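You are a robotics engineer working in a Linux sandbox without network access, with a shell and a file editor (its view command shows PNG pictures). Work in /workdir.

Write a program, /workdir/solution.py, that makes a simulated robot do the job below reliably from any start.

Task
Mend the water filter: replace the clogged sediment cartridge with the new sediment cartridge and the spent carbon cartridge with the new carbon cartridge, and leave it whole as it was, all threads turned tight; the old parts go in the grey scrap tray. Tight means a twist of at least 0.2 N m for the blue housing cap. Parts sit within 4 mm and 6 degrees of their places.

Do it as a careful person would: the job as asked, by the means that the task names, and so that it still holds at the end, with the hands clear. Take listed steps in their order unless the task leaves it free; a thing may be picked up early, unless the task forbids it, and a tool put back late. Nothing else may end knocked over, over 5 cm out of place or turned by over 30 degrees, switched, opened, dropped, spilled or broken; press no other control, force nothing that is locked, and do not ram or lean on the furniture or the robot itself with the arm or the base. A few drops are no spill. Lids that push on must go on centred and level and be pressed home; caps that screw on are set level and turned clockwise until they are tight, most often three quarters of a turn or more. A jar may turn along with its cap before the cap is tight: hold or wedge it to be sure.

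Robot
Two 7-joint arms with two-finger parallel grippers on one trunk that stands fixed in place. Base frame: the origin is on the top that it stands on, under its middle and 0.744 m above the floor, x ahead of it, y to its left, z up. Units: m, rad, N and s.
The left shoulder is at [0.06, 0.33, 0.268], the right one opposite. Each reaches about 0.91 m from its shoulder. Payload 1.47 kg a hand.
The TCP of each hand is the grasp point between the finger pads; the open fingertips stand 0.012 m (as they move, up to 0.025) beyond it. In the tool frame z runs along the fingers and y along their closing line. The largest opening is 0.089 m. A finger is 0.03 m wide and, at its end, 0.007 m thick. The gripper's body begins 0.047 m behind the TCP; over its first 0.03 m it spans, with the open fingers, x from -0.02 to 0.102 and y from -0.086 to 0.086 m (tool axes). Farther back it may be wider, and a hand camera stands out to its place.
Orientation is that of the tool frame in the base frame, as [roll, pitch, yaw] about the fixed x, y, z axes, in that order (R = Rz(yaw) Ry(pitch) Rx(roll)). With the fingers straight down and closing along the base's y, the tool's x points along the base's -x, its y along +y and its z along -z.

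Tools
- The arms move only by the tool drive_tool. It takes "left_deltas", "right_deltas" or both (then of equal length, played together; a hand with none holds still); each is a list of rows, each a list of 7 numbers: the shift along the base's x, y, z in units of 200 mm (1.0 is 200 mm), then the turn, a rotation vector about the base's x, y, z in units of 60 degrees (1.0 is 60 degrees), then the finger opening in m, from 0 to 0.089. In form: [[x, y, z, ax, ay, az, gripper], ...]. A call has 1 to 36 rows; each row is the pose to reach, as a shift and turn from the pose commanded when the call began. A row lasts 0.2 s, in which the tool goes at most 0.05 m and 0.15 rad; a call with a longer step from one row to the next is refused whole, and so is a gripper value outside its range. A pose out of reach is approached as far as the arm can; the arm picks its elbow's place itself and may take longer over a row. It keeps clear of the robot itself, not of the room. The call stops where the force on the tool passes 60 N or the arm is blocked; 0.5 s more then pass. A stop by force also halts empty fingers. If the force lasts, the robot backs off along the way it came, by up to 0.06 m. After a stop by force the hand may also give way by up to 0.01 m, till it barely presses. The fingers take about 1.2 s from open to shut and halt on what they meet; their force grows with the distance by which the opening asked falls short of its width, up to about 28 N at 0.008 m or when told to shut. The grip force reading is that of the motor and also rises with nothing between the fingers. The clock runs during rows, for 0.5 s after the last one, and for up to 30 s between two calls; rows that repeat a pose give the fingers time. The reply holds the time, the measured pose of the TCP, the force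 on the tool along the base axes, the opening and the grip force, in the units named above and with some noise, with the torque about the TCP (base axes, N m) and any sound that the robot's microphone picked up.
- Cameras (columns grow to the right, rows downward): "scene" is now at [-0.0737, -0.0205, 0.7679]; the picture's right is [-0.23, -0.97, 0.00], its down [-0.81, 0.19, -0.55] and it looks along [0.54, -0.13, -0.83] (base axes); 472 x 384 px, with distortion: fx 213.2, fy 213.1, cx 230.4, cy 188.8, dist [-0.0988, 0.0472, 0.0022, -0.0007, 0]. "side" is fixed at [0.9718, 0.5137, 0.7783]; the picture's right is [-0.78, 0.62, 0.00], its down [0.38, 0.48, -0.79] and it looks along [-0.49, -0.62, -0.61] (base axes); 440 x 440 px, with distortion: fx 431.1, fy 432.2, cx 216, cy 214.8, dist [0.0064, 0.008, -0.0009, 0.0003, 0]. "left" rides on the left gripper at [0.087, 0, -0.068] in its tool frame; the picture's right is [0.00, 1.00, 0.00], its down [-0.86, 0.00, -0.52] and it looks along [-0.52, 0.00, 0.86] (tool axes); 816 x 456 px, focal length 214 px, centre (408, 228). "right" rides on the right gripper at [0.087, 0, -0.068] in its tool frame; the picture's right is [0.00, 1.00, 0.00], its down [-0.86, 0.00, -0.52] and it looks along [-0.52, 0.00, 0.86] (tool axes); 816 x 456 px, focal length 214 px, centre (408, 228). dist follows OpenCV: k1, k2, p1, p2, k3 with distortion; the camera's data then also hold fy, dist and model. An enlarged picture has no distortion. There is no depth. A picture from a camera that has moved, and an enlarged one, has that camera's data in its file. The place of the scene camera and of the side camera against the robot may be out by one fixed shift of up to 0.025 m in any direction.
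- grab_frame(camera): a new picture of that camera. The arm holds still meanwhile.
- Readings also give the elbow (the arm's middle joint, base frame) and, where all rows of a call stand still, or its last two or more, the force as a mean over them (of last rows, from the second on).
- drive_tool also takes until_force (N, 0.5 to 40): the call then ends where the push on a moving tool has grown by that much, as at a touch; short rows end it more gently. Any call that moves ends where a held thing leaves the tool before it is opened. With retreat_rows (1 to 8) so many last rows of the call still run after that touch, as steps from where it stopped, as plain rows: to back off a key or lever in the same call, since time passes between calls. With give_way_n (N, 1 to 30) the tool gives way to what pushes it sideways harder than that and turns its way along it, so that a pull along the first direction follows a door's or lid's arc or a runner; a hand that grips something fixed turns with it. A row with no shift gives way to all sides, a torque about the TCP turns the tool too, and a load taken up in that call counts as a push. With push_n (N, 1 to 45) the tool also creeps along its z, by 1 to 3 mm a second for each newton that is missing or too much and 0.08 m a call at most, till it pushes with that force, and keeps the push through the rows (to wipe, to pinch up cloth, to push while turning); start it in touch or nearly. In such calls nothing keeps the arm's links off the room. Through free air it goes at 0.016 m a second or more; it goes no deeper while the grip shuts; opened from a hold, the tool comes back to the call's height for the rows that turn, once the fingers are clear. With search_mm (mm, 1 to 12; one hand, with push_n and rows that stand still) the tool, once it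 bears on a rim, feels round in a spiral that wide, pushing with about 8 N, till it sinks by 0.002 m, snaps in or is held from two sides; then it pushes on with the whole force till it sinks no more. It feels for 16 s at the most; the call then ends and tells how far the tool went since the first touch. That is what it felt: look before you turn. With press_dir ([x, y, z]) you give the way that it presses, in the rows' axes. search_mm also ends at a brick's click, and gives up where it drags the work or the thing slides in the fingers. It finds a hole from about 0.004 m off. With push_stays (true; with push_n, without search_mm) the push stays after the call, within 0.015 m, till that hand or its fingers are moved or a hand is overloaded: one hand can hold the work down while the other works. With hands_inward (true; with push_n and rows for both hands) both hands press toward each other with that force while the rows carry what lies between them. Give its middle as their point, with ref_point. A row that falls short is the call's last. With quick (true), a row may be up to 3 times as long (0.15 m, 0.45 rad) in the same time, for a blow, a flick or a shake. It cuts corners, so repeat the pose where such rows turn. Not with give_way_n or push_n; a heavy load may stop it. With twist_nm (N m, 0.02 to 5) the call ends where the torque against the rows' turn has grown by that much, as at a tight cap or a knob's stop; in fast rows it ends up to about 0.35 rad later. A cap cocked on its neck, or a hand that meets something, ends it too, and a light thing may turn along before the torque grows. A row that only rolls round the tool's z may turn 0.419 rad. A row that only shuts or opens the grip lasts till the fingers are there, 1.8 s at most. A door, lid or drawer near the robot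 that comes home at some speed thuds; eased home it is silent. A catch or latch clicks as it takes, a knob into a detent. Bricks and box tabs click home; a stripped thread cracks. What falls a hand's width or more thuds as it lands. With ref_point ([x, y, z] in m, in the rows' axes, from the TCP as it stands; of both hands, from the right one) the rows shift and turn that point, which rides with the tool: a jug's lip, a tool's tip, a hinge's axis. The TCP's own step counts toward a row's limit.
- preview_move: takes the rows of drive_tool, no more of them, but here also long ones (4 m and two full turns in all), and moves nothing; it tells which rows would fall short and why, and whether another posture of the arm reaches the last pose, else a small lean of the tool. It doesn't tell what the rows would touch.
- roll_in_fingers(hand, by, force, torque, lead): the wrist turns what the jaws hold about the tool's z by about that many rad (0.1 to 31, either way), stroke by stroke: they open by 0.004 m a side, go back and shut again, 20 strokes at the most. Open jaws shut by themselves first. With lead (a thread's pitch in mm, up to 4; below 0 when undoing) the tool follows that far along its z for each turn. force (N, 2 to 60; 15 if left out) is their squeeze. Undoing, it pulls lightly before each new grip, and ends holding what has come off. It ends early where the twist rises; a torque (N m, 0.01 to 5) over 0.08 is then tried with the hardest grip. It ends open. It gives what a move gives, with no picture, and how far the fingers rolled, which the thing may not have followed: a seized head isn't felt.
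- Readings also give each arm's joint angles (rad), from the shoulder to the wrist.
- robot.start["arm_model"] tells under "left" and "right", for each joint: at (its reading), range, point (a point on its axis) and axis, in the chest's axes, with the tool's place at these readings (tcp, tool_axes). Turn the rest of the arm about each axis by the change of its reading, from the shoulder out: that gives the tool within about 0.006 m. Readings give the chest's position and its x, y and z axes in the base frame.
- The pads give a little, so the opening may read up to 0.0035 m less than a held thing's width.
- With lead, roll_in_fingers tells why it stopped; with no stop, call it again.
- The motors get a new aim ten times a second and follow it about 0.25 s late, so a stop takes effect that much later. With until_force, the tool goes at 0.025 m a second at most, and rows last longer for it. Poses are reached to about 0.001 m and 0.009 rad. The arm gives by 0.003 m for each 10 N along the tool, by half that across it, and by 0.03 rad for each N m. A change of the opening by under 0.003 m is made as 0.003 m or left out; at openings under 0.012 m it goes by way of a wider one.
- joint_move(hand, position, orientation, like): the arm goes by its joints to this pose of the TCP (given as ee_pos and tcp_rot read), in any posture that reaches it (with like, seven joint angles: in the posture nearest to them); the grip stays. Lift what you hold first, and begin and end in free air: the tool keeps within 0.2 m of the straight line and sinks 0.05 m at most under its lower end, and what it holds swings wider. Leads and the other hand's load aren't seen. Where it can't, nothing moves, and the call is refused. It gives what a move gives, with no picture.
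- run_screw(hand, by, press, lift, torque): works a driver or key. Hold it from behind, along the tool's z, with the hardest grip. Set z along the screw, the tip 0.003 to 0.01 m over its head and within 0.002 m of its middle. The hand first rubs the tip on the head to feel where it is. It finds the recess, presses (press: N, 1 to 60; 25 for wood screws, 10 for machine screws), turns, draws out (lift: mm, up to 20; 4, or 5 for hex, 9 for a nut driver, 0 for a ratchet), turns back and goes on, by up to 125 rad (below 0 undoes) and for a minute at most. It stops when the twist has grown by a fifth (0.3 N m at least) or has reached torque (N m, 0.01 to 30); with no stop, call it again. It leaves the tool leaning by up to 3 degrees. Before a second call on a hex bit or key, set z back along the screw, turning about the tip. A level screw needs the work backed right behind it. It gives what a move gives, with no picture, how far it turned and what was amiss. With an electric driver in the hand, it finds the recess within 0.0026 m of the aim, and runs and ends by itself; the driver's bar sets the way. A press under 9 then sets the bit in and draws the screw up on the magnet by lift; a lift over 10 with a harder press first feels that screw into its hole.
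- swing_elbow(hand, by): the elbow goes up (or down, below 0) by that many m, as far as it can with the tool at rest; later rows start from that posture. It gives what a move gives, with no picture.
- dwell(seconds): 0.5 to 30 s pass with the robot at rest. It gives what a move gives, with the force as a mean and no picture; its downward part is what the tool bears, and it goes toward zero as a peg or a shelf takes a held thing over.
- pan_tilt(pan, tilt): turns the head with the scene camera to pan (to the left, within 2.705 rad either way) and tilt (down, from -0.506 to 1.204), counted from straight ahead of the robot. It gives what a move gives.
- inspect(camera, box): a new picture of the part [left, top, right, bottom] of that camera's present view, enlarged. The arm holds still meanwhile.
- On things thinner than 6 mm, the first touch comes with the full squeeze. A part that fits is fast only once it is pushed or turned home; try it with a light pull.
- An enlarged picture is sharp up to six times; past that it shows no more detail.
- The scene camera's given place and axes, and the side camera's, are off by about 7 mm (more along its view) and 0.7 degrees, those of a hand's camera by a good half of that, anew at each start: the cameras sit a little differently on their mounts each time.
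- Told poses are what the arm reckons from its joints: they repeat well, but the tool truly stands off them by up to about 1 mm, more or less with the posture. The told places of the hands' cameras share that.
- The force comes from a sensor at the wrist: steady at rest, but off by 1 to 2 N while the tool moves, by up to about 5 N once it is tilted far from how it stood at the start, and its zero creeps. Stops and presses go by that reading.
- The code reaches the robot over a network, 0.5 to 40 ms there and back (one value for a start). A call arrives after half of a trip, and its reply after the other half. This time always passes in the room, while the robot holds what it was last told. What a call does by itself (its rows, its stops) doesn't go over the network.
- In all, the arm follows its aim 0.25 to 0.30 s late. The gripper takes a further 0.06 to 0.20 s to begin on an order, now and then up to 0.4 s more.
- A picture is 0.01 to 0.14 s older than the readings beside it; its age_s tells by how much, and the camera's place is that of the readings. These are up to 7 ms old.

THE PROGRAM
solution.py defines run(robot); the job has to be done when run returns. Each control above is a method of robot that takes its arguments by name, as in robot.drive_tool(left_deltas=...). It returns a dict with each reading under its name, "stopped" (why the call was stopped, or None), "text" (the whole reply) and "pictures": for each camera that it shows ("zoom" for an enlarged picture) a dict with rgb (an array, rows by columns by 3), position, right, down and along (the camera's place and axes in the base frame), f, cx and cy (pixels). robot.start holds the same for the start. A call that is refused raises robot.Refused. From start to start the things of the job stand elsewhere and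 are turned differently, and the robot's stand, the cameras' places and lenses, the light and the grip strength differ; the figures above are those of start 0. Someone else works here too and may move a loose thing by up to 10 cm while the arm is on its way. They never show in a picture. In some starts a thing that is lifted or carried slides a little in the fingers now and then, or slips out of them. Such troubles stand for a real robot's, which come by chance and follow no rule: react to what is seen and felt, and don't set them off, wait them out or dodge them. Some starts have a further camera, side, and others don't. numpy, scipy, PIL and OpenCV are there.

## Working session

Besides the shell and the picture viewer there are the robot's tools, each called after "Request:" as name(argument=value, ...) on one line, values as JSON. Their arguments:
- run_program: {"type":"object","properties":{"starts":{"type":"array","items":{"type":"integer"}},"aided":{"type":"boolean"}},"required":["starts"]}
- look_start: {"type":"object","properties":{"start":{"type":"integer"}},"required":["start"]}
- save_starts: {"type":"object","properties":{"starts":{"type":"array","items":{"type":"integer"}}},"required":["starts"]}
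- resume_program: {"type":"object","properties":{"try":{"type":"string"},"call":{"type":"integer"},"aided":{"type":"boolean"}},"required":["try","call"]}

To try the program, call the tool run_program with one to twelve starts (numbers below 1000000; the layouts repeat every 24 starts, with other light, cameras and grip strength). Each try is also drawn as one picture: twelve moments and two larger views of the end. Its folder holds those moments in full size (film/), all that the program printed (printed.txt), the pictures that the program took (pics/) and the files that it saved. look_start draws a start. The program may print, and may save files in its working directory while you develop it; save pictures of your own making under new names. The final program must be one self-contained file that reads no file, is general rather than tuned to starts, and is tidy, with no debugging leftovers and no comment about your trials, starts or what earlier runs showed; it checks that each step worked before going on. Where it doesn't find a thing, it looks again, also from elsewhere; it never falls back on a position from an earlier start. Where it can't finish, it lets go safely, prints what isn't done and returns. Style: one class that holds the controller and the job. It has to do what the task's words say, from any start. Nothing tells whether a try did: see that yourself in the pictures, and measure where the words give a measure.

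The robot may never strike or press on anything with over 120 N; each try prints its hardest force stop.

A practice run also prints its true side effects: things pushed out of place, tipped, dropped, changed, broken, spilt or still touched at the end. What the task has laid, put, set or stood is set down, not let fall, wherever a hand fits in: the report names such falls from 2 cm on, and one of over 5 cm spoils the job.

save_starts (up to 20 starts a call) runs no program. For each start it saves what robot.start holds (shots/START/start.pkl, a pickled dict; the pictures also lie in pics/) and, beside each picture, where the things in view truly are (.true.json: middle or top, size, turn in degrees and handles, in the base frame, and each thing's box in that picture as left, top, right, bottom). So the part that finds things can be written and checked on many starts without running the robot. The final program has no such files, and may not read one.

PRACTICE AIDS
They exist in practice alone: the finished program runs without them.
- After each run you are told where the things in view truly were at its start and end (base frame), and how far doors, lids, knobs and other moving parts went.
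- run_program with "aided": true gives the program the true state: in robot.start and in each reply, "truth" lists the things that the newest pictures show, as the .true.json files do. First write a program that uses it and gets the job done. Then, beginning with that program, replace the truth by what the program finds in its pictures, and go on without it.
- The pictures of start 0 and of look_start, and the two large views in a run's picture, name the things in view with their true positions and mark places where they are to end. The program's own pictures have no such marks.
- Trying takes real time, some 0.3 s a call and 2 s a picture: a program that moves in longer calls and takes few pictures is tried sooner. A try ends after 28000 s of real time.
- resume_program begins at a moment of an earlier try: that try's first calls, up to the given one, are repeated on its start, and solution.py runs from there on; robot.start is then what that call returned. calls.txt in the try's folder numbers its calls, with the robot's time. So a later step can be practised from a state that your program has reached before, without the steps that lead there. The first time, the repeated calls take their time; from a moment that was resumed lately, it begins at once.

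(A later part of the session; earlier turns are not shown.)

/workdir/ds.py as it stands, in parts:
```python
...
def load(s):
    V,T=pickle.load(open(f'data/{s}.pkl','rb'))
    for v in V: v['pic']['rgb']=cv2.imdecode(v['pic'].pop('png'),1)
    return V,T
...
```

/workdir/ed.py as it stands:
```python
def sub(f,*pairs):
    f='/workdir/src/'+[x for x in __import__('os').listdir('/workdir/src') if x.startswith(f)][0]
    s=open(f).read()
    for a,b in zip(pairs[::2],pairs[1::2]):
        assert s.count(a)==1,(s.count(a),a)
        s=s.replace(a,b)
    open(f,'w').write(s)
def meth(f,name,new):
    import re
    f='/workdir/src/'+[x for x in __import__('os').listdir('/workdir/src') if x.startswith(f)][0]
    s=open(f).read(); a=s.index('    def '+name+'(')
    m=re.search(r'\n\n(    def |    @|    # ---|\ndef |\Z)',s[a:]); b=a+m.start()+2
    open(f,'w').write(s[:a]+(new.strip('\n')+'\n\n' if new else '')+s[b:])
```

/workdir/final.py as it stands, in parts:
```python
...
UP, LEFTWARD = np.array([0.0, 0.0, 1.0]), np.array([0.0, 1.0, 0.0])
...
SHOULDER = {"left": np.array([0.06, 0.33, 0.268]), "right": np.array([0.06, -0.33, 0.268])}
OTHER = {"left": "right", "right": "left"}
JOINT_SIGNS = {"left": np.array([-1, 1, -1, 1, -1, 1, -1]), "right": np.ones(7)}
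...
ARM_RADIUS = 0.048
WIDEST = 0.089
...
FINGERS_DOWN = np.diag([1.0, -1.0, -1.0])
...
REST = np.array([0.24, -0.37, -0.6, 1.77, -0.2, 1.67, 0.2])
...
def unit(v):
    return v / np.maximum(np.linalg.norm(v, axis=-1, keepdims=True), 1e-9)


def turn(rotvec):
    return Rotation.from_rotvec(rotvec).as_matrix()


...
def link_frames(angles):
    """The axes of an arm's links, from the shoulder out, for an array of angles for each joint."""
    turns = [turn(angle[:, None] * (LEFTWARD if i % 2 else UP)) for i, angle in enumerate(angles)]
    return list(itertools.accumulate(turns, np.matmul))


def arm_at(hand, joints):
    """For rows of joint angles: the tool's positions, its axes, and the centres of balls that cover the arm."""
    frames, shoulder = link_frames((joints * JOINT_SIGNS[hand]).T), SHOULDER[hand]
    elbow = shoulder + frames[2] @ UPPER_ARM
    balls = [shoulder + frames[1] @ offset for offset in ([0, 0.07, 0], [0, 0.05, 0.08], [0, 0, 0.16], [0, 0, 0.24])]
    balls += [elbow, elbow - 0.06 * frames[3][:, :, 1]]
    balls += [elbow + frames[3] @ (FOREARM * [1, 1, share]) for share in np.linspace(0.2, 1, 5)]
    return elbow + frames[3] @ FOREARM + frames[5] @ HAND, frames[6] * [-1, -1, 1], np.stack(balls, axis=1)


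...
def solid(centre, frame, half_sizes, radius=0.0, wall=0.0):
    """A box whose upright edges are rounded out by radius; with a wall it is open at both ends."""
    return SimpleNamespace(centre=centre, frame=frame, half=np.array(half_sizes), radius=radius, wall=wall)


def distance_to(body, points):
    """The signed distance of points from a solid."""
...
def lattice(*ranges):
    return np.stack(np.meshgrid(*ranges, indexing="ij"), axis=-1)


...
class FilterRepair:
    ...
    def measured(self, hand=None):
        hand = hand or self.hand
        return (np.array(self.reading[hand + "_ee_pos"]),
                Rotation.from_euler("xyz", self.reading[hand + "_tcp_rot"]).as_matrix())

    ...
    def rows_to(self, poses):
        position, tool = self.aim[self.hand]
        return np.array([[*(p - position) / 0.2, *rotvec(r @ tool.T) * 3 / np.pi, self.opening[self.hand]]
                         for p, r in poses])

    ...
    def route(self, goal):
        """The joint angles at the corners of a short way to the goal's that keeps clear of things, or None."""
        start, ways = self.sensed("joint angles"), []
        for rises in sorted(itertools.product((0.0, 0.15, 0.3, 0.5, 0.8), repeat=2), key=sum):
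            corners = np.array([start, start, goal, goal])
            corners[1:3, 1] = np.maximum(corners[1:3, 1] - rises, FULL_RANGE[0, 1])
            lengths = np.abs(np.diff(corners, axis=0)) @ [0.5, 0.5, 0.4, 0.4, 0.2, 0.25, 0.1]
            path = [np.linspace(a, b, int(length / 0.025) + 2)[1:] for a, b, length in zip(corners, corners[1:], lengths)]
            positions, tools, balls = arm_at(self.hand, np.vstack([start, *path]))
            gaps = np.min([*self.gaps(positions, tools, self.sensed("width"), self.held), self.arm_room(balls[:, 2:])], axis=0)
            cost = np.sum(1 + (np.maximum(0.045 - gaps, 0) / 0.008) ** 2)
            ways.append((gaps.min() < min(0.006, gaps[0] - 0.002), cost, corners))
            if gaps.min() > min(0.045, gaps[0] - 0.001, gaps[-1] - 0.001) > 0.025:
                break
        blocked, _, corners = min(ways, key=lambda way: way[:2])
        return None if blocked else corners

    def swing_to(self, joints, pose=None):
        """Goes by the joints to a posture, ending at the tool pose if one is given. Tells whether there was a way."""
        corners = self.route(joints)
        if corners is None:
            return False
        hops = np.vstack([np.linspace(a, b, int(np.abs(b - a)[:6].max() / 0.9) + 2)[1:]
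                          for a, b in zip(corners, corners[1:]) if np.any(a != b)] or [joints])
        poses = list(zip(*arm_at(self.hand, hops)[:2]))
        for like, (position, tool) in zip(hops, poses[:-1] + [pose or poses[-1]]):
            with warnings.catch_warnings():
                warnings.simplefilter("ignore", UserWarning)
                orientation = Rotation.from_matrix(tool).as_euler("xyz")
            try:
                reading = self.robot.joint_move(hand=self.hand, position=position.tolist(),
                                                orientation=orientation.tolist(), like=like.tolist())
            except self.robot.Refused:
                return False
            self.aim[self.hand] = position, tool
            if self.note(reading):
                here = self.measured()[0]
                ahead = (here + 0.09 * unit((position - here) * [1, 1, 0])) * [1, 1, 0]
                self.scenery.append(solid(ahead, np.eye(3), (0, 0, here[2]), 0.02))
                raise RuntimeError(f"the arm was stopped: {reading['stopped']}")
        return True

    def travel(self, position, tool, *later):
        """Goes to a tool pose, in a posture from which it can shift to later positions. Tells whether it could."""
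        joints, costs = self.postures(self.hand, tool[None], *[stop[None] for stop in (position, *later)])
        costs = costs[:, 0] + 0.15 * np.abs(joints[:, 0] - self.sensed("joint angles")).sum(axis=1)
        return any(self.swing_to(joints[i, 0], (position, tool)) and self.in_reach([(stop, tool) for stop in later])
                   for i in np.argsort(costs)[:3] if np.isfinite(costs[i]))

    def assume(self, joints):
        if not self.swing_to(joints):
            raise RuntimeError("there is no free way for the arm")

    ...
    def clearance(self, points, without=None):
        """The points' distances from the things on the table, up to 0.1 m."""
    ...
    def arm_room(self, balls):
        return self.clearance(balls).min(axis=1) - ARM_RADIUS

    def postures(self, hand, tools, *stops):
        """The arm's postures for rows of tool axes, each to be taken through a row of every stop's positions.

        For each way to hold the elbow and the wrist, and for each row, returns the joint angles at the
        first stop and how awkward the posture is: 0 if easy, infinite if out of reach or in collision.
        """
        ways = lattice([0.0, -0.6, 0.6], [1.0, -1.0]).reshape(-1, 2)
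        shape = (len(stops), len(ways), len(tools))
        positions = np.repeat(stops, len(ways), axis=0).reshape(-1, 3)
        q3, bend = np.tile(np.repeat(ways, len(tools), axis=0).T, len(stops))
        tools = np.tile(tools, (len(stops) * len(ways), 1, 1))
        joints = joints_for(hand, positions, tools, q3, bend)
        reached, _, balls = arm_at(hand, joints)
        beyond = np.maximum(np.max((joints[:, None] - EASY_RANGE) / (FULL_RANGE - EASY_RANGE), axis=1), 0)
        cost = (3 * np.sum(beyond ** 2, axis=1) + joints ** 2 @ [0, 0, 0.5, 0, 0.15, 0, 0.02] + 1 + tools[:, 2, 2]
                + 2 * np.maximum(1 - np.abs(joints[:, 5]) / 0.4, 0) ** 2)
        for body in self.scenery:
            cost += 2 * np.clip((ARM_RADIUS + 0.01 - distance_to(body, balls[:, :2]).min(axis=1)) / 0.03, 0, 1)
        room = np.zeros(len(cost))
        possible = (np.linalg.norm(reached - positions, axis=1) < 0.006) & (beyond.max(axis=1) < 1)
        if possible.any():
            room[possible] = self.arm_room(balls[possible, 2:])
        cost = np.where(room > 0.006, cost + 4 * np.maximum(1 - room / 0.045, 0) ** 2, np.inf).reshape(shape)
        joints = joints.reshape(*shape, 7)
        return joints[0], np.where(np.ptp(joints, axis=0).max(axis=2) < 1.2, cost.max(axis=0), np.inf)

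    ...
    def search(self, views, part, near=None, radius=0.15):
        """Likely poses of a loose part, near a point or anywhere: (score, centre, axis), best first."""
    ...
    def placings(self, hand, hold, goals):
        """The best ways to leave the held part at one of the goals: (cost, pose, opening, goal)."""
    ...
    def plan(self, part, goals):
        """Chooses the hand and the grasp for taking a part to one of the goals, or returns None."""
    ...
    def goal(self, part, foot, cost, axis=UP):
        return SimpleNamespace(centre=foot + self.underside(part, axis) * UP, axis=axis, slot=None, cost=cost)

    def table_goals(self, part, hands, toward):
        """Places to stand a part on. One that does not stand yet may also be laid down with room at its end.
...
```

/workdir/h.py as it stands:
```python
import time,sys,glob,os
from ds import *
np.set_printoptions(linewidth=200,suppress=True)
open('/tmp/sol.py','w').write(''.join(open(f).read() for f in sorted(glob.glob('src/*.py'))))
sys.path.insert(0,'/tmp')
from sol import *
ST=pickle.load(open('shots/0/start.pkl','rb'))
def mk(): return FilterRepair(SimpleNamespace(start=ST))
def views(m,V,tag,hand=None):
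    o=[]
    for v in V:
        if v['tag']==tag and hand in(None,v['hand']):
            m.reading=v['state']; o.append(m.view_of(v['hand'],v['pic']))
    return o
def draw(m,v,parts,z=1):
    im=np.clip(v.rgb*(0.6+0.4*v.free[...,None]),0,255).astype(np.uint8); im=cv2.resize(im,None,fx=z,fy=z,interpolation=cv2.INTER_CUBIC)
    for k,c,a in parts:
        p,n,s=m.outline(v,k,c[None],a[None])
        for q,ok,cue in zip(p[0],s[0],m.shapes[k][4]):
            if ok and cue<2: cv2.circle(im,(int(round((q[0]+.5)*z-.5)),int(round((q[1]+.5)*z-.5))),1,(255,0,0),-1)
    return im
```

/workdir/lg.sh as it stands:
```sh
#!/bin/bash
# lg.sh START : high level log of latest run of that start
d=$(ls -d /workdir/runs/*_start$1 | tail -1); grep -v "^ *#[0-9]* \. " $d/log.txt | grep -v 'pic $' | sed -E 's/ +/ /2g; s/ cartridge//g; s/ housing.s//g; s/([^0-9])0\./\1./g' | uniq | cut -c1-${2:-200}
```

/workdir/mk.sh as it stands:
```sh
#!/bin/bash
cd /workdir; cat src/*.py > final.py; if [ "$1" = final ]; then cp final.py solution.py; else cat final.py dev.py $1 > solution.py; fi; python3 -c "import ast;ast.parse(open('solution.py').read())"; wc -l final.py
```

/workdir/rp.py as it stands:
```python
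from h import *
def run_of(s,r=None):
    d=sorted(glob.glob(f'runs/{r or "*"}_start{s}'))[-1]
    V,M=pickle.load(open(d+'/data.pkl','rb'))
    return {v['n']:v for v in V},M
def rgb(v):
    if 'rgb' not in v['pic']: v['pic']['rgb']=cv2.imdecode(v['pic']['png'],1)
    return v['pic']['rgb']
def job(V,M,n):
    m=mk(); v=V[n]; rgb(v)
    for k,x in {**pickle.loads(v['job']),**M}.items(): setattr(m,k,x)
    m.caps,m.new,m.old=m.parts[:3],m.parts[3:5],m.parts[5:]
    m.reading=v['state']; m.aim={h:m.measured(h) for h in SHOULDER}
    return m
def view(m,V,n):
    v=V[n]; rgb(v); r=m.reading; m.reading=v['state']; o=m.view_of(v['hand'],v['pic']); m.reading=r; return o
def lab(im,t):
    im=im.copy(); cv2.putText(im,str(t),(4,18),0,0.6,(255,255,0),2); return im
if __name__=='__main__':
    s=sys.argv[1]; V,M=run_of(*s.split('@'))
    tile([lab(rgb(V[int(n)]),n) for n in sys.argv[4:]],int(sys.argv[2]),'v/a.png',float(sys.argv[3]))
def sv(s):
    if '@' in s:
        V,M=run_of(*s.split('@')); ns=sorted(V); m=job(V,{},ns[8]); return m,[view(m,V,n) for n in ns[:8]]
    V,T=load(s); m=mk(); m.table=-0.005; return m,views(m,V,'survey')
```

```bash
cd /workdir && cat runs/022_start105/printed.txt | tail -5; ls runs/022_start105; tail -3 runs/022_start105/calls.txt; tail -5 runs/022_start105/log.txt | cut -c1-200; free -m; cat /sys/fs/cgroup/memory.max /sys/fs/cgroup/memory.events 2>/dev/null; ./lg.sh 106 200 | sed -n 10,70p
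```

```text
calls.txt
film
film.png
log.txt
pics
printed.txt
solution.py
19 24.9 s grab_frame
20 27.3 s joint_move
21 27.3 s grab_frame
               total        used        free      shared  buff/cache   available
Mem:            3987         398        3419          13         422        3589
Swap:              0           0           0
 = search <new carbon None [. . 1.]> -> [[.4009,[ .6492 -.2297 .0469],[-.1941 .866 .4608]],[.3959,[ .6515 -.229 .0449],[-.2135 .8503 .481 ]],[.3948,[ .6527 -.2308 .0419],[-.1518 .8976 .4138]]..32] (23
 = search <new sediment None [. . 1.]> -> [[.6604,[ .4325 -.3924 .0584],[. . 1.]],[.6246,[ .432 -.3938 .0597],[.0091 .0389 .9992]],[.2882,[ .0238 -.2459 .078 ],[.6665 .0352 .7447]]..32] (11.6s)
> stand_up <new sediment [ .4325 -.3924 .0584] [. . 1.]>
 > locate <new sediment [ .4325 -.3924 .0584] [. . 1.]>
  = search <new sediment [ .4325 -.3924 .0584] [. . 1.]> [ .4325 -.3924 .0584] -> [[.7442,[ .4327 -.3919 .0621],[. . 1.]],[.7248,[ .4324 -.3953 .0628],[.0147 .0511 .9986]],[.3844,[ .3178 -.2421 .0985]
  = polish <new sediment [ .4333 -.3923 .0619] [-. . 1.]> -> .8064 (.1s)
> stand_up <new carbon [ .6492 -.2297 .0469] [-.19 .87 .46]>
 > locate <new carbon [ .6492 -.2297 .0469] [-.19 .87 .46]>
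  = search <new carbon [ .6492 -.2297 .0469] [-.19 .87 .46]> [ .6492 -.2297 .0469] -> [[.5654,[ .653 -.2322 .0453],[-.1455 .8687 .4735]],[.5629,[ .6535 -.231 .0445],[-.1538 .8673 .4733]],[.5617,[ .652
  = polish <new carbon [ .651 -.2312 .0452] [-.18 .88 .45]> -> .1028 (.1s)
 > restand <new carbon [ .651 -.2312 .0452] [-.18 .88 .45]> [V,V,V] [ .6256 -.0574 .0914]
  = plan <new carbon [ .651 -.2312 .0452] [-.18 .88 .45]> -> plan(right c1.91 hold([.0154 . .0292],[-.717 -. -.697]) open .070 [[ .6574 -.2632 .0402],z[-.19 .93 -.33]]) (2.6s)
  > pick plan(right c1.91 hold([.0154 . .0292],[-.717 -. -.697]) open .070 [[ .6574 -.2632 .0402],z[-.19 .93 -.33]]) [V,V,V]
   !! pick: the arm was stopped: stopped (right hand): the arm was blocked (upper arm on something outside); the commanded pose is now the measured one
Trouble: the arm was stopped: stopped (right hand): the arm was blocked (upper arm on something outside); the commanded pose is now the measured one.
> recover
 = refit_filter -> True [ .6253 -.0578 8.232 ] (.8s)
> stand_up <new carbon [ .651 -.2312 .0452] [-.18 .88 .45]>
 > locate <new carbon [ .651 -.2312 .0452] [-.18 .88 .45]>
  = search <new carbon [ .651 -.2312 .0452] [-.18 .88 .45]> [ .651 -.2312 .0452] -> [[.5246,[ .6519 -.232 .0474],[-.1461 .8616 .4861]],[.5239,[ .6523 -.2317 .0473],[-.1561 .8554 .4939]],[.5222,[ .6514
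  = polish <new carbon [ .6506 -.2316 .0445] [-.18 .87 .45]> -> .2239 (.1s)
 > restand <new carbon [ .6506 -.2316 .0445] [-.18 .87 .45]> [V,V,V] [ .6253 -.0578 .0914]
  = plan <new carbon [ .6506 -.2316 .0445] [-.18 .87 .45]> -> plan(right c2.71 hold([.0154 . .0292],[-.717 -. -.697]) open .070 [[ .6572 -.2636 .0394],z[-.19 .93 -.33]]) (2.2s)
  > pick plan(right c2.71 hold([.0154 . .0292],[-.717 -. -.697]) open .070 [[ .6572 -.2636 .0394],z[-.19 .93 -.33]]) [V,V,V]
  = plan <new carbon [ .6506 -.2316 .0445] [-.18 .87 .45]> -> plan(right c2.65 hold([.0154 . .0292],[-.717 -. -.697]) open .070 [[ .6572 -.2636 .0394],z[-.19 .93 -.33]]) (2.2s)
  > pick plan(right c2.65 hold([.0154 . .0292],[-.717 -. -.697]) open .070 [[ .6572 -.2636 .0394],z[-.19 .93 -.33]]) [V,V,V]
  > push_clear <new carbon [ .6506 -.2316 .0445] [-.18 .87 .45]>
 > locate <new carbon [ .6697 -.2778 .0445] [-.18 .87 .45]>
  = search <new carbon [ .6697 -.2778 .0445] [-.18 .87 .45]> [ .6697 -.2778 .0445] -> [[.5422,[ .6501 -.2294 .0418],[-.2241 .9185 .3257]],[.5346,[ .6512 -.2297 .0405],[-.22 .9209 .3218]],[.5162,[ .651
  = search <new carbon [ .6501 -.2294 .0418] [-.22 .92 .33]> [ .6501 -.2294 .0418] -> [[.5257,[ .6492 -.2323 .0455],[-.1751 .8523 .4929]],[.5256,[ .6526 -.2309 .0464],[-.127 .8622 .4904]],[.5220,[ .64
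  = polish <new carbon [ .6502 -.2319 .0448] [-.18 .87 .45]> -> .2279 (.1s)
 > restand <new carbon [ .6502 -.2319 .0448] [-.18 .87 .45]> [V,V,V] [ .6253 -.0578 .0914]
  = plan <new carbon [ .6502 -.2319 .0448] [-.18 .87 .45]> -> plan(right c2.30 hold([.0381 . .0361],[-.867 -. -.498]) open .070 [[ .6604 -.2819 .0325],z[-.17 .82 -.55]]) (2.2s)
  > pick plan(right c2.30 hold([.0381 . .0361],[-.867 -. -.498]) open .070 [[ .6604 -.2819 .0325],z[-.17 .82 -.55]]) [V,V,V]
   !! pick: the arm was stopped: stopped (right hand): the arm was blocked (upper arm on something outside); the commanded pose is now the measured one
Trouble: the arm was stopped: stopped (right hand): the arm was blocked (upper arm on something outside); the commanded pose is now the measured one.
> recover
 = refit_filter -> True [ .6255 -.0579 8.2335] (.8s)
> stand_up <new carbon [ .6502 -.2319 .0448] [-.18 .87 .45]>
 > locate <new carbon [ .6502 -.2319 .0448] [-.18 .87 .45]>
  = search <new carbon [ .6502 -.2319 .0448] [-.18 .87 .45]> [ .6502 -.2319 .0448] -> [[.5210,[ .6526 -.2322 .0492],[-.1534 .8573 .4914]],[.5153,[ .6514 -.232 .0459],[-.1359 .8578 .4957]],[.5059,[ .65
  = polish <new carbon [ .6506 -.2317 .0441] [-.18 .88 .45]> -> .2219 (.1s)
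 > restand <new carbon [ .6506 -.2317 .0441] [-.18 .88 .45]> [V,V,V] [ .6255 -.0579 .0914]
  = plan <new carbon [ .6506 -.2317 .0441] [-.18 .88 .45]> -> plan(right c2.55 hold([.0381 . .0361],[-.867 -. -.498]) open .070 [[ .6608 -.2818 .0322],z[-.17 .82 -.55]]) (2.4s)
  > pick plan(right c2.55 hold([.0381 . .0361],[-.867 -. -.498]) open .070 [[ .6608 -.2818 .0322],z[-.17 .82 -.55]]) [V,V,V]
   !! pick: the arm was stopped: stopped (right hand): the arm was blocked (upper arm on something outside); the commanded pose is now the measured one
Trouble: the arm was stopped: stopped (right hand): the arm was blocked (upper arm on something outside); the commanded pose is now the measured one.
> recover
 = refit_filter -> True [ .6255 -.0579 8.2323] (.7s)
> open_housing 0
 > unscrew <sediment cap [ .6579 -.1395 .1501] [. . 1.]>
  = refit_filter -> True [ .6257 -.0581 8.2322] (.7s)
  = refit_filter -> True [ .626 -.058 8.2362] (1.2s)
  = comes_away -> False (.0s)
  = comes_away -> True (.0s)
 > set_down [goal[ .488 -.152 .032],goal[ .488 -.212 .032],goal[ .464 -.092 .032]..8]
  = carry_to -> [[[ .488 -.152 .0745],z[ . . -1.]],.0661] (.1s)
  = lower [[ .488 -.152 .0745],z[ . . -1.]] .0200 -> .0024 (.0s)
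  #138 pic TRUE blue housing[.488, -.152, .035]y-162t0 water filter[.185, -.084, .132]y100t0
  = in_sight <sediment cap [ .4888 -.151 .0345] [ . -. 1.]> -> True (.0s)
> scrap_old 0
```

```bash
cd /workdir && dmesg 2>/dev/null | tail -3; grep find_leaflet runs/022_start106/log.txt; grep -B2 "upper arm" runs/022_start106/log.txt | grep " rJ " | sed -E 's/ F\[.*(ez[.0-9]*).*/ \1/; s/ +/ /g' | head -12; grep -o "water filter\[[^]]*\]y[0-9]*" runs/022_start106/log.txt; grep -A14 "> push_clear" runs/022_start106/log.txt | head -16 | sed -E 's/ T\[.*(ez[.0-9]*)/ \1/; s/ +/ /g' | cut -c1-220; python3 -c "
from rp import *
V,M=run_of('106'); print([(n,V[n]['hand'][0],np.round(V[n]['pic']['position'],2).tolist()) for n in sorted(V)[:16]])"
```

```text
 = find_leaflet -> [solid[ 0.227 -0.061  0.123],solid[ 0.162 -0.065 -0.003]]   (1.8s)
 #32 . rJ t77.4 p[0.6025, -0.1543, 0.3617] q[0.26, 0.2, 0.07, 1.45, -0.03, 1.34, -1.22] ez0.54
 #33 . rJ t79.1 p[0.6805, -0.2783, 0.2482] q[-0.59, 0.84, 0.6, 1.16, 0.57, 1.51, -2.13] ez0.43
 #34 . rJ t80.2 p[0.6778, -0.2775, 0.2024] q[-0.59, 0.94, 0.59, 1.16, 0.58, 1.52, -2.14] ez0.41
 #75 . rJ t153.5 p[0.6811, -0.2949, 0.3438] q[-0.58, 0.52, 0.58, 1.25, 0.42, 1.39, -2.09] ez0.50
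 #76 . rJ t154.8 p[0.6689, -0.288, 0.1375] q[-0.6, 0.95, 0.61, 1.25, 0.4, 1.39, -2.08] ez0.41
 #91 . rJ t182.4 p[0.644, -0.27, 0.4864] q[-0.56, 0.22, 0.55, 1.25, 0.42, 1.38, -2.09] ez0.54
 #92 . rJ t184.0 p[0.6688, -0.2881, 0.1358] q[-0.6, 0.95, 0.61, 1.24, 0.4, 1.39, -2.08] ez0.40
 #331 . rJ t614.0 p[0.6856, -0.2894, 0.3613] q[-0.51, 0.65, 0.6, 0.99, 0.3, 1.56, -1.93] ez0.47
 #332 . rJ t615.2 p[0.6904, -0.2927, 0.2082] q[-0.48, 0.94, 0.57, 0.97, 0.32, 1.57, -1.94] ez0.41
 #347 . rJ t641.5 p[0.6483, -0.2836, 0.4839] q[-0.57, 0.38, 0.54, 1.08, 0.52, 1.55, -2.13] ez0.52
 #348 . rJ t642.9 p[0.6853, -0.3112, 0.2221] q[-0.61, 0.91, 0.6, 1.09, 0.48, 1.54, -2.12] ez0.41
water filter[0.21, -0.068, 0.132]y92
water filter[0.185, -0.084, 0.132]y100
 > push_clear <new carbon cartridge [ 0.6506 -0.2316 0.0445] [-0.18 0.87 0.45]>
 #51 . r t112.4 p[0.6156, -0.3447, 0.2246] q[-0.01, 0.29, -0.02, 1.69, 0.01, 1.16, 0.63] F[-0.1, 0.1, -0.2] ez0.53 ['stops so far: 1']
 #52 . rJ t113.9 p[0.6554, -0.2347, 0.3474] q[-0.11, 0.45, 0.06, 1.21, 0.58, 1.53, 0.98] F[-0.3, 0.0, 0.6] ez0.51 ['stops so far: 1']
 #53 . rJ t115.0 p[0.6521, -0.2348, 0.1705] q[-0.08, 0.75, 0.01, 1.22, 0.61, 1.54, 0.97] F[0.0, -0.2, -0.1] ez0.45 ['stops so far: 1']
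 #55 . r t118.9 p[0.6522, -0.2349, 0.1051] q[-0.08, 0.82, 0.01, 1.28, 0.61, 1.43, 0.9] F[0.1, 0.0, 0.5] ez0.43 {'until_force': 4} ['stops so far: 1']
 #56 . r t122.7 p[0.67, -0.2786, 0.1055] q[-0.14, 0.92, 0.0, 1.1, 0.59, 1.53, 0.89] F[0.0, 0.1, 0.2] ez0.40 {'until_force': 8} ['hardest press of base, trunk or arm so far: 98 N', 'stops so far: 1']
 #57 . r t124.2 p[0.6704, -0.2784, 0.1706] q[-0.15, 0.86, 0.01, 1.02, 0.58, 1.65, 0.96] F[0.1, 0.0, 0.0] ez0.42 ['hardest press of base, trunk or arm so far: 98 N', 'stops so far: 1']
 > locate <new carbon cartridge [ 0.6697 -0.2778 0.0445] [-0.18 0.87 0.45]>
 #58 . rJ t125.6 p[0.6393, -0.3871, 0.2242] q[-0.09, 0.38, -0.02, 1.55, 0.01, 1.21, 0.62] F[0.2, -0.1, -0.3] ez0.52 ['stops so far: 1']
 #59 . r t127.9 p[0.6395, -0.3867, 0.2239] q[-0.08, 0.38, -0.02, 1.55, 0.01, 1.21, 0.62] F[0.0, 0.1, -0.2] ez0.52 ['stops so far: 1']
 #60 pic 
 #61 . rJ t130.2 p[0.6836, -0.3128, 0.2244] q[0.02, 0.55, 0.01, 1.3, -0.01, 1.3, -0.62] F[-0.2, -0.1, -0.1] ez0.49 ['stops so far: 1']
 #62 pic 
 #63 . rJ t131.2 p[0.6832, -0.3128, 0.3177] q[0.02, 0.4, 0.02, 1.3, -0.01, 1.29, -0.62] F[-0.5, 0.0, -0.4] ez0.52 ['stops so far: 1']
 #64 . rJ t133.5 p[0.7296, -0.1509, 0.2499] q[-0.21, 0.55, 0.6, 1.47, -0.35, 0.82, -2.12] F[-0.3, -0.2, 0.7] ez0.50 ['stops so far: 1']
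--
[(3, 'l', [0.34, 0.02, 0.45]), (5, 'l', [0.64, 0.09, 0.48]), (7, 'l', [0.67, 0.46, 0.47]), (10, 'l', [0.44, 0.43, 0.47]), (13, 'r', [0.43, -0.43, 0.47]), (16, 'r', [0.67, -0.46, 0.47]), (18, 'r', [0.64, -0.09, 0.48]), (20, 'r', [0.34, -0.02, 0.45]), (22, 'r', [0.45, -0.28, 0.3]), (24, 'r', [0.41, -0.51, 0.3]), (26, 'r', [0.69, -0.39, 0.29]), (28, 'r', [0.57, -0.25, 0.29]), (30, 'r', [0.61, -0.07, 0.34]), (39, 'r', [0.56, -0.08, 0.34]), (41, 'r', [0.69, -0.03, 0.35]), (43, 'r', [0.62, -0.07, 0.34])]
```

View /workdir/runs/022_start106/film.png

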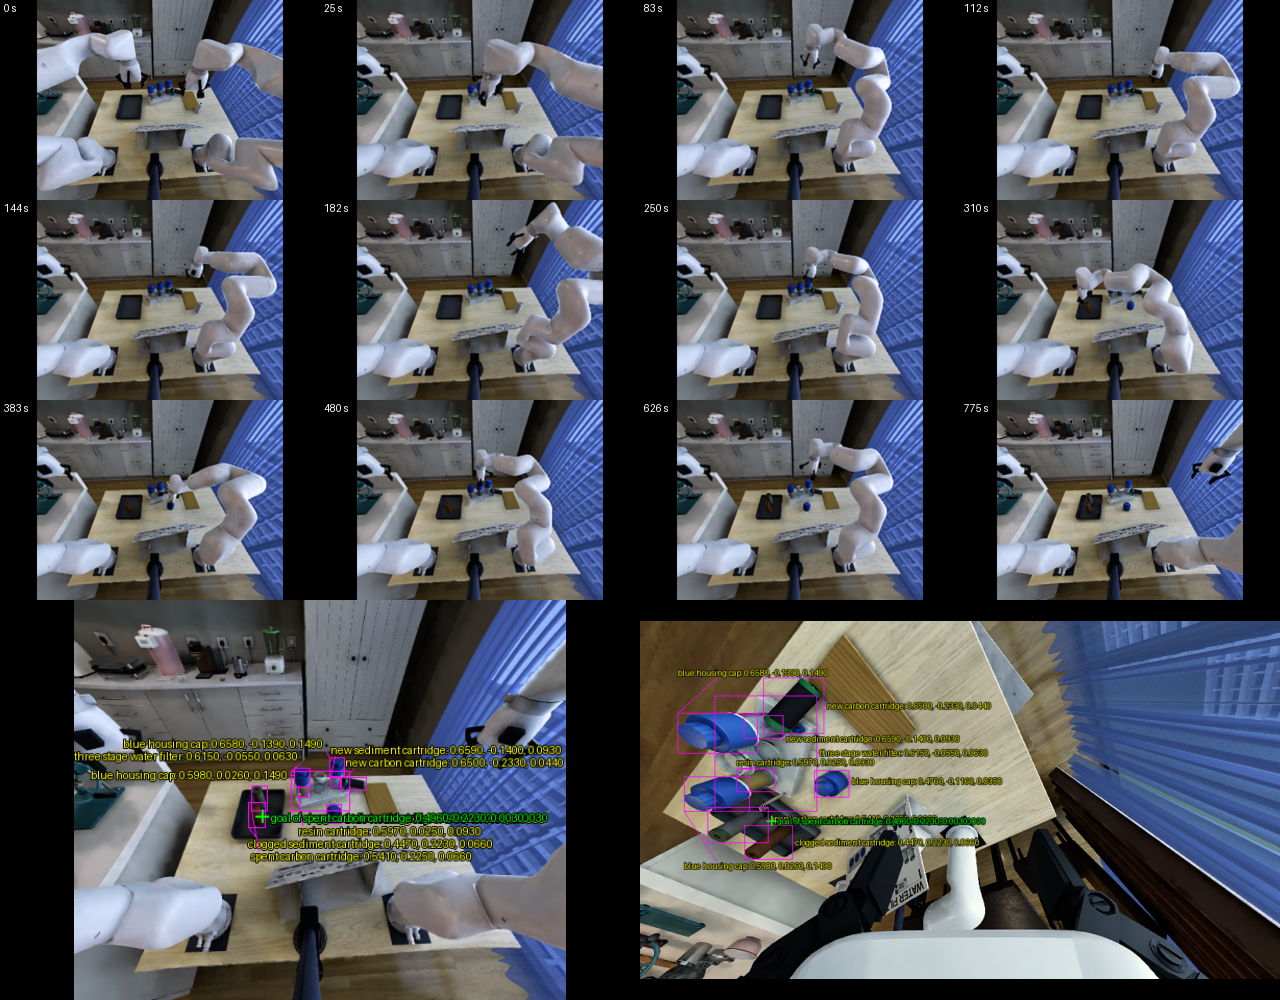

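```bash
cd /workdir && cat > t24.py <<'E'
from rp import *
import re
T=np.array([[0,0.07,0],[0,0.07,0.04],[0,0.06,0.08],[0,0.03,0.12]])
for d in sorted(glob.glob('runs/01[4-9]_start*')+glob.glob('runs/022_start*')):
    try: V,M=pickle.load(open(d+'/data.pkl','rb')); L=M['scenery'][0]
    except Exception: continue
    txt=open(d+'/log.txt').read(); o=''
    for h in SHOULDER:
        q=np.array([eval(x) for x in re.findall(r'\. '+h[0]+r'J? t.*? q(\[[^]]*\])',txt)])
        if not len(q): continue
        F=link_frames((q*JOINT_SIGNS[h]).T)[1]
        D=np.array([distance_to(L,SHOULDER[h]+F@t) for t in T])
        if D.min()<0.075: o+=f' {h} {D.min(axis=1).round(3)} q{q[D.min(axis=0).argmin(),:2]}'
        if '106' in d and h=='right':
            for qq,dd in sorted({(tuple(a[:2].round(1)),tuple((b*1000).round(-0).astype(int))) for a,b in zip(q,D.T) if b.min()<0.05})[::3]: print('   ',[float(x) for x in qq],[int(x) for x in dd])
    if o: print(d[5:],o,re.findall(r'water filter(\[[^]]*\]y-?\d+)',txt),set(re.findall(r'arm so far: (\d+)',txt)), 'top',[(L.centre+L.frame@(L.half*[s,1,0])).round(3) for s in(-1,1)])
E
python3 t24.py
```

```text
017_start13  right [0.056 0.066 0.079 0.09 ] q[-0.11  0.34] ['[0.18, -0.021, 0.128]y92'] set() top [array([ 0.127, -0.23 ,  0.253]), array([0.112, 0.19 , 0.253])]
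017_start3  right [0.058 0.063 0.083 0.096] q[-0.16  0.34] ['[0.195, -0.023, 0.128]y88'] set() top [array([ 0.132, -0.229,  0.252]), array([0.145, 0.191, 0.252])]
019_start18  right [0.06  0.074 0.1   0.121] q[-0.36  0.37] ['[0.193, -0.014, 0.124]y92'] set() top [array([ 0.141, -0.226,  0.242]), array([0.122, 0.193, 0.242])]
019_start20  right [0.051 0.067 0.09  0.129] q[-0.16  0.35] ['[0.167, 0.003, 0.128]y87', '[0.168, 0.001, 0.128]y87'] set() top [array([ 0.1  , -0.207,  0.253]), array([0.117, 0.212, 0.253])]
022_start100  right [0.073 0.068 0.074 0.091] q[-0.18  0.54] ['[0.196, -0.08, 0.13]y95'] set() top [array([ 0.16 , -0.293,  0.255]), array([0.119, 0.125, 0.255])]
022_start101  right [0.034 0.05  0.064 0.07 ] q[-0.55  0.39] ['[0.217, -0.052, 0.133]y82', '[0.227, -0.021, 0.133]y81'] set() top [array([ 0.137, -0.249,  0.26 ]), array([0.188, 0.168, 0.26 ])]
022_start102  right [0.065 0.073 0.093 0.126] q[-0.39  0.18] ['[0.186, 0.006, 0.132]y85'] set() top [array([ 0.118, -0.197,  0.258]), array([0.148, 0.222, 0.258])]
022_start104  right [0.058 0.072 0.083 0.12 ] q[-0.12 -0.5 ] ['[0.16, 0.009, 0.129]y83'] set() top [array([ 0.075, -0.194,  0.25 ]), array([0.118, 0.224, 0.25 ])]
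    [-0.6, 0.4] [49, 61, 90, 134]
    [-0.6, 0.8] [49, 50, 74, 118]
    [-0.6, 0.9] [50, 45, 66, 110]
022_start106  right [0.048 0.044 0.061 0.086] q[-0.6   0.95] ['[0.21, -0.068, 0.132]y92', '[0.185, -0.084, 0.132]y100'] {'113', '98', '35', '114'} top [array([ 0.159, -0.276,  0.25 ]), array([0.134, 0.144, 0.25 ])]
022_start108  left [0.1   0.082 0.072 0.08 ] q[0.91 0.84] ['[0.178, 0.049, 0.13]y84'] set() top [array([ 0.098, -0.151,  0.257]), array([0.145, 0.266, 0.257])]
022_start97  right [0.06  0.075 0.095 0.132] q[-0.47  0.16] ['[0.182, 0.001, 0.123]y90'] set() top [array([ 0.128, -0.208,  0.251]), array([0.125, 0.212, 0.251])]
```

```bash
cd /workdir && cat > /tmp/e.py <<'E'
import sys; sys.path.insert(0,'/workdir')
from ed import *
sub('00','''    balls = [shoulder + frames[1] @ offset for offset in ([0, 0.07, 0], [0, 0.05, 0.08], [0, 0, 0.16], [0, 0, 0.24])]
''','''    balls = [shoulder + frames[1] @ [0, aside, along]
             for aside, along in ((0.07, 0), (0.07, 0.04), (0.06, 0.08), (0, 0.16), (0, 0.24))]
''')
sub('10','self.arm_room(balls[:, 2:])','self.arm_room(balls)',
'''                here = self.measured()[0]
                ahead = (here + 0.09 * unit((position - here) * [1, 1, 0])) * [1, 1, 0]
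                self.scenery.append(solid(ahead, np.eye(3), (0, 0, here[2]), 0.02))
''','''                self.mark_obstacle(position)
''','''    def travel(self''','''    def mark_obstacle(self, target):
        """After a stop: something stands in the hand's way to the target, or else the arm needs a wider berth."""
        here = self.measured()[0]
        if "force" in self.reading["stopped"]:
            ahead = (here + 0.09 * unit((target - here) * [1, 1, 0])) * [1, 1, 0]
            self.scenery.append(solid(ahead, np.eye(3), (0, 0, here[2]), 0.02))
        else:
            for body in self.scenery:
                body.half = body.half + 0.015

    def travel(self''',
'''for i in np.argsort(costs)[:3] if np.isfinite(costs[i]))''','''for i in np.argsort(costs)[:3] if costs[i] < costs.min() + 3)''')
sub('20','''        return self.clearance(balls).min(axis=1) - ARM_RADIUS
''','''        """The room left for an arm beyond its shoulder."""
        return self.clearance(balls[:, 3:]).min(axis=1) - ARM_RADIUS
''','self.arm_room(balls[possible, 2:])','self.arm_room(balls[possible])',
'''            cost += 2 * np.clip((ARM_RADIUS + 0.01 - distance_to(body, balls[:, :2]).min(axis=1)) / 0.03, 0, 1)
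''','''            gap = distance_to(body, balls[:, :3]) - ARM_RADIUS
            cost += np.sum((np.maximum([0.018, 0.024, 0.026] - gap, 0) / 0.008) ** 2, axis=1)
''','''lattice([0.0, -0.6, 0.6], [1.0, -1.0]).reshape(-1, 2)''','''np.array([(0, 1), (-0.6, 1), (0.6, 1), (-1.1, 1), (0, -1), (-0.6, -1), (0.6, -1)])''')
E
python3 /tmp/e.py; cat > t25.py <<'E'
from rp import *
for s,n,pi in (('106@022',30,4),('101@022',None,3),('100@022',None,4)):
    V,M=run_of(*s.split('@')); M['scenery']=M['scenery'][:2]; ns=sorted(V); m=job(V,M,n or ns[10]); p=m.parts[pi]; print(s,p.centre,p.axis)
    goals=m.table_goals(p,['right'],p.centre); t=time.time(); g=m.plan(p,goals); pos,tool=g.pose
    q,c=m.postures(g.hand,tool[None],pos[None],pos[None]+0.065*UP); i=c.argmin()
    print(g.hand,round(g.cost,2),g.hold.axis.round(2),pos.round(3),tool[:,2].round(2),q[i,0].round(2),c.T.round(1),distance_to(m.scenery[0],arm_at(g.hand,q[i])[2][:,:3]).round(3),time.time()-t)
    cc,(pos,tool),o,goal=m.placings(g.hand,g.hold,goals)[0]
    q,c=m.postures(g.hand,tool[None],pos[None],pos[None]+0.065*UP); i=c.argmin()
    print('  ',round(cc,2),goal.centre.round(2),goal.axis.round(1),tool[:,2].round(2),q[i,0].round(2),distance_to(m.scenery[0],arm_at(g.hand,q[i])[2][:,:3]).round(3))
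E
python3 t25.py
cat > e4.py <<'E'
import re
def _exp(j):
    j.scenery=[]
    for h in ('right','left'):
        j.hand=h; j.assume(REST)
    def scan(tag,h,x,z,tool,w):
        j.opening[h]=w
        ys=np.arange(-0.1,-0.3,-0.006)
        t=j.robot.r.preview_move(**{h+'_deltas':j.rows_to([(np.array([0.2,-0.1,0.2]),tool)]+[(np.array([x,y,z]),tool) for y in ys]).tolist()})['text']
        r=re.search(r'row ([\d, ]+)\(row \d+: ([^;]*)',t)
        ok=np.ones(len(ys)+1,bool)
        if r: ok[np.array(eval('['+r.group(1)+']'))-1]=False
        print(tag,h,x,z,w,''.join('+' if o else '.' for o in ok),'ymin %.3f'%ys[ok[1:]].min() if ok[1:].any() else '',r.group(2)[-22:] if r else t[:100])
    def tl(yaw,ly,lx): return turn(lx*np.array([1.,0,0]))@turn(ly*LEFTWARD)@turn(yaw*UP)@FINGERS_DOWN
    for h,other in (('left',REST),('left',REST+[-1.5,0,0.6,0,0,0,0]),('right',REST)):
        j.assume(REST); j.hand=OTHER[h]; j.assume(other); j.hand=h
        print(j.travel(np.array([0.25,-0.05,0.3]),tl(0,0,0)))
        for yaw,ly,lx,w in ((0,0,0,0.058),(0,0.5,-0.12,0.058),(0,0.9,0,0.058),(0,-0.5,-0.12,0.058),(1.57,0,0,0.0),(1.57,0,-0.6,0.0),(1.57,0.5,-0.6,0.0)):
            for x,z in ((0.1,0.03),(0.1,0.08),(0.04,0.06)):
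                scan((yaw,ly,lx),h,x,z,tl(yaw,ly,lx),w)
        j.opening[h]=WIDEST
E
./mk.sh e4.py; grep -h -o "new sediment\[0\.[01][^]]*\]y[-0-9]*t[0-9]*" runs/*_start{16,17,23,39,40,47,64,71}/log.txt 2>/dev/null | sort | uniq | head -20
```

```text
106@022 [ 0.64916857 -0.22968164  0.04694983] [-0.19412177  0.86601373  0.46080035]
right 2.99 [-0.95 -0.   -0.32] [ 0.658 -0.278  0.037] [-0.04  0.72 -0.69] [ 0.24  0.95 -0.6   1.45  1.26  1.48 -2.57] [[ 4.3  2.3 18.1  5.8  inf  inf  inf]] [[0.103 0.079 0.07 ]] 2.5063257217407227
   2.06 [ 0.51 -0.22  0.06] [0. 0. 1.] [ 0.47 -0.82 -0.32] [ 0.75  0.47  0.    2.15 -1.22  1.4  -0.52] [[0.135 0.13  0.132]]
101@022 [ 0.6294314  -0.55605195  0.02119451] [0.07664097 0.99705876 0.        ]
right 1.25 [ 0.95 -0.   -0.32] [ 0.629 -0.533  0.035] [ 0.1  -0.32 -0.94] [ 0.27  0.72 -0.6   1.86  0.15  0.5  -1.77] [[15.4  0.7 26.1  4.3 48.8 56.4 42.2]] [[0.085 0.068 0.071]] 2.213871955871582
   2.02 [ 0.51 -0.42  0.06] [0. 0. 1.] [ 0.82  0.47 -0.32] [-1.48  0.96  0.6   2.43 -1.49 -0.77 -0.18] [[0.065 0.1   0.14 ]]
100@022 [ 0.68541836 -0.35243976  0.07117612] [0. 0. 1.]
right 0.0 [-0. -0. -1.] [ 0.685 -0.352  0.132] [ 0.  0. -1.] [-0.04  0.62  0.    1.46  0.    1.07 -0.04] [[ 0.   0.2 10.3  1.7  inf  inf  inf]] [[0.083 0.072 0.082]] 0.1676948070526123
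   0.74 [ 0.52 -0.31  0.06] [0. 0. 1.] [ 0.  0. -1.] [0.05 0.12 0.   2.21 0.   0.81 0.05] [[0.088 0.096 0.118]]
1678 final.py
new sediment[0.066, -0.23, 0.015]y91t90
new sediment[0.073, -0.222, 0.018]y87t90
new sediment[0.085, -0.177, 0.022]y-92t90
new sediment[0.124, -0.24, 0.023]y57t99
new sediment[0.188, -0.214, 0.062]y60t0
```

Request:
run_program(starts=[63], aided=true)

```text
start 63: the program ran to its end; ended at 32 s after 79 calls; force stops 0; side effects: none; picture: runs/023_start63/film.png
truly, at the start (base frame, m): three stage water filter middle [0.51, -0.217, 0.056], turned 32.0 degrees; new sediment cartridge middle [0.045, -0.231, 0.015], turned 91.0 degrees; new carbon cartridge middle [0.257, -0.269, 0.065], turned -41.0 degrees; resin cartridge middle [0.586, -0.184, 0.087], turned 32.0 degrees; blue housing cap middle [0.437, -0.278, 0.142], turned 32.0 degrees; blue housing cap middle [0.512, -0.231, 0.142], turned 32.0 degrees; blue housing cap middle [0.586, -0.184, 0.142], turned 32.0 degrees; clogged sediment cartridge middle [0.437, -0.278, 0.087], turned 32.0 degrees; spent carbon cartridge middle [0.512, -0.231, 0.087], turned 32.0 degrees; filter scrap top [0.817, -0.143, -0.004], turned 11.0 degrees; cartridge board middle [0.201, -0.215, -0.003], turned 0.0 degrees; water filter leaflet middle [0.496, 0.209, 0.125], turned 12.0 degrees
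truly, at the end (base frame, m): three stage water filter middle [0.51, -0.217, 0.056], turned 32.0 degrees; new sediment cartridge middle [0.045, -0.231, 0.015], turned 91.0 degrees; new carbon cartridge middle [0.257, -0.269, 0.065], turned -41.0 degrees; resin cartridge middle [0.586, -0.184, 0.087], turned 32.0 degrees; blue housing cap middle [0.437, -0.278, 0.142], turned 32.0 degrees; blue housing cap middle [0.512, -0.231, 0.142], turned 32.0 degrees; blue housing cap middle [0.586, -0.184, 0.142], turned 32.0 degrees; clogged sediment cartridge middle [0.437, -0.278, 0.087], turned 32.0 degrees; spent carbon cartridge middle [0.512, -0.231, 0.087], turned 32.0 degrees; filter scrap top [0.817, -0.143, -0.004], turned 11.0 degrees; cartridge board middle [0.201, -0.215, -0.003], turned 0.0 degrees; water filter leaflet middle [0.496, 0.209, 0.125], turned 12.0 degrees
 sim 31.9 wall 51
```

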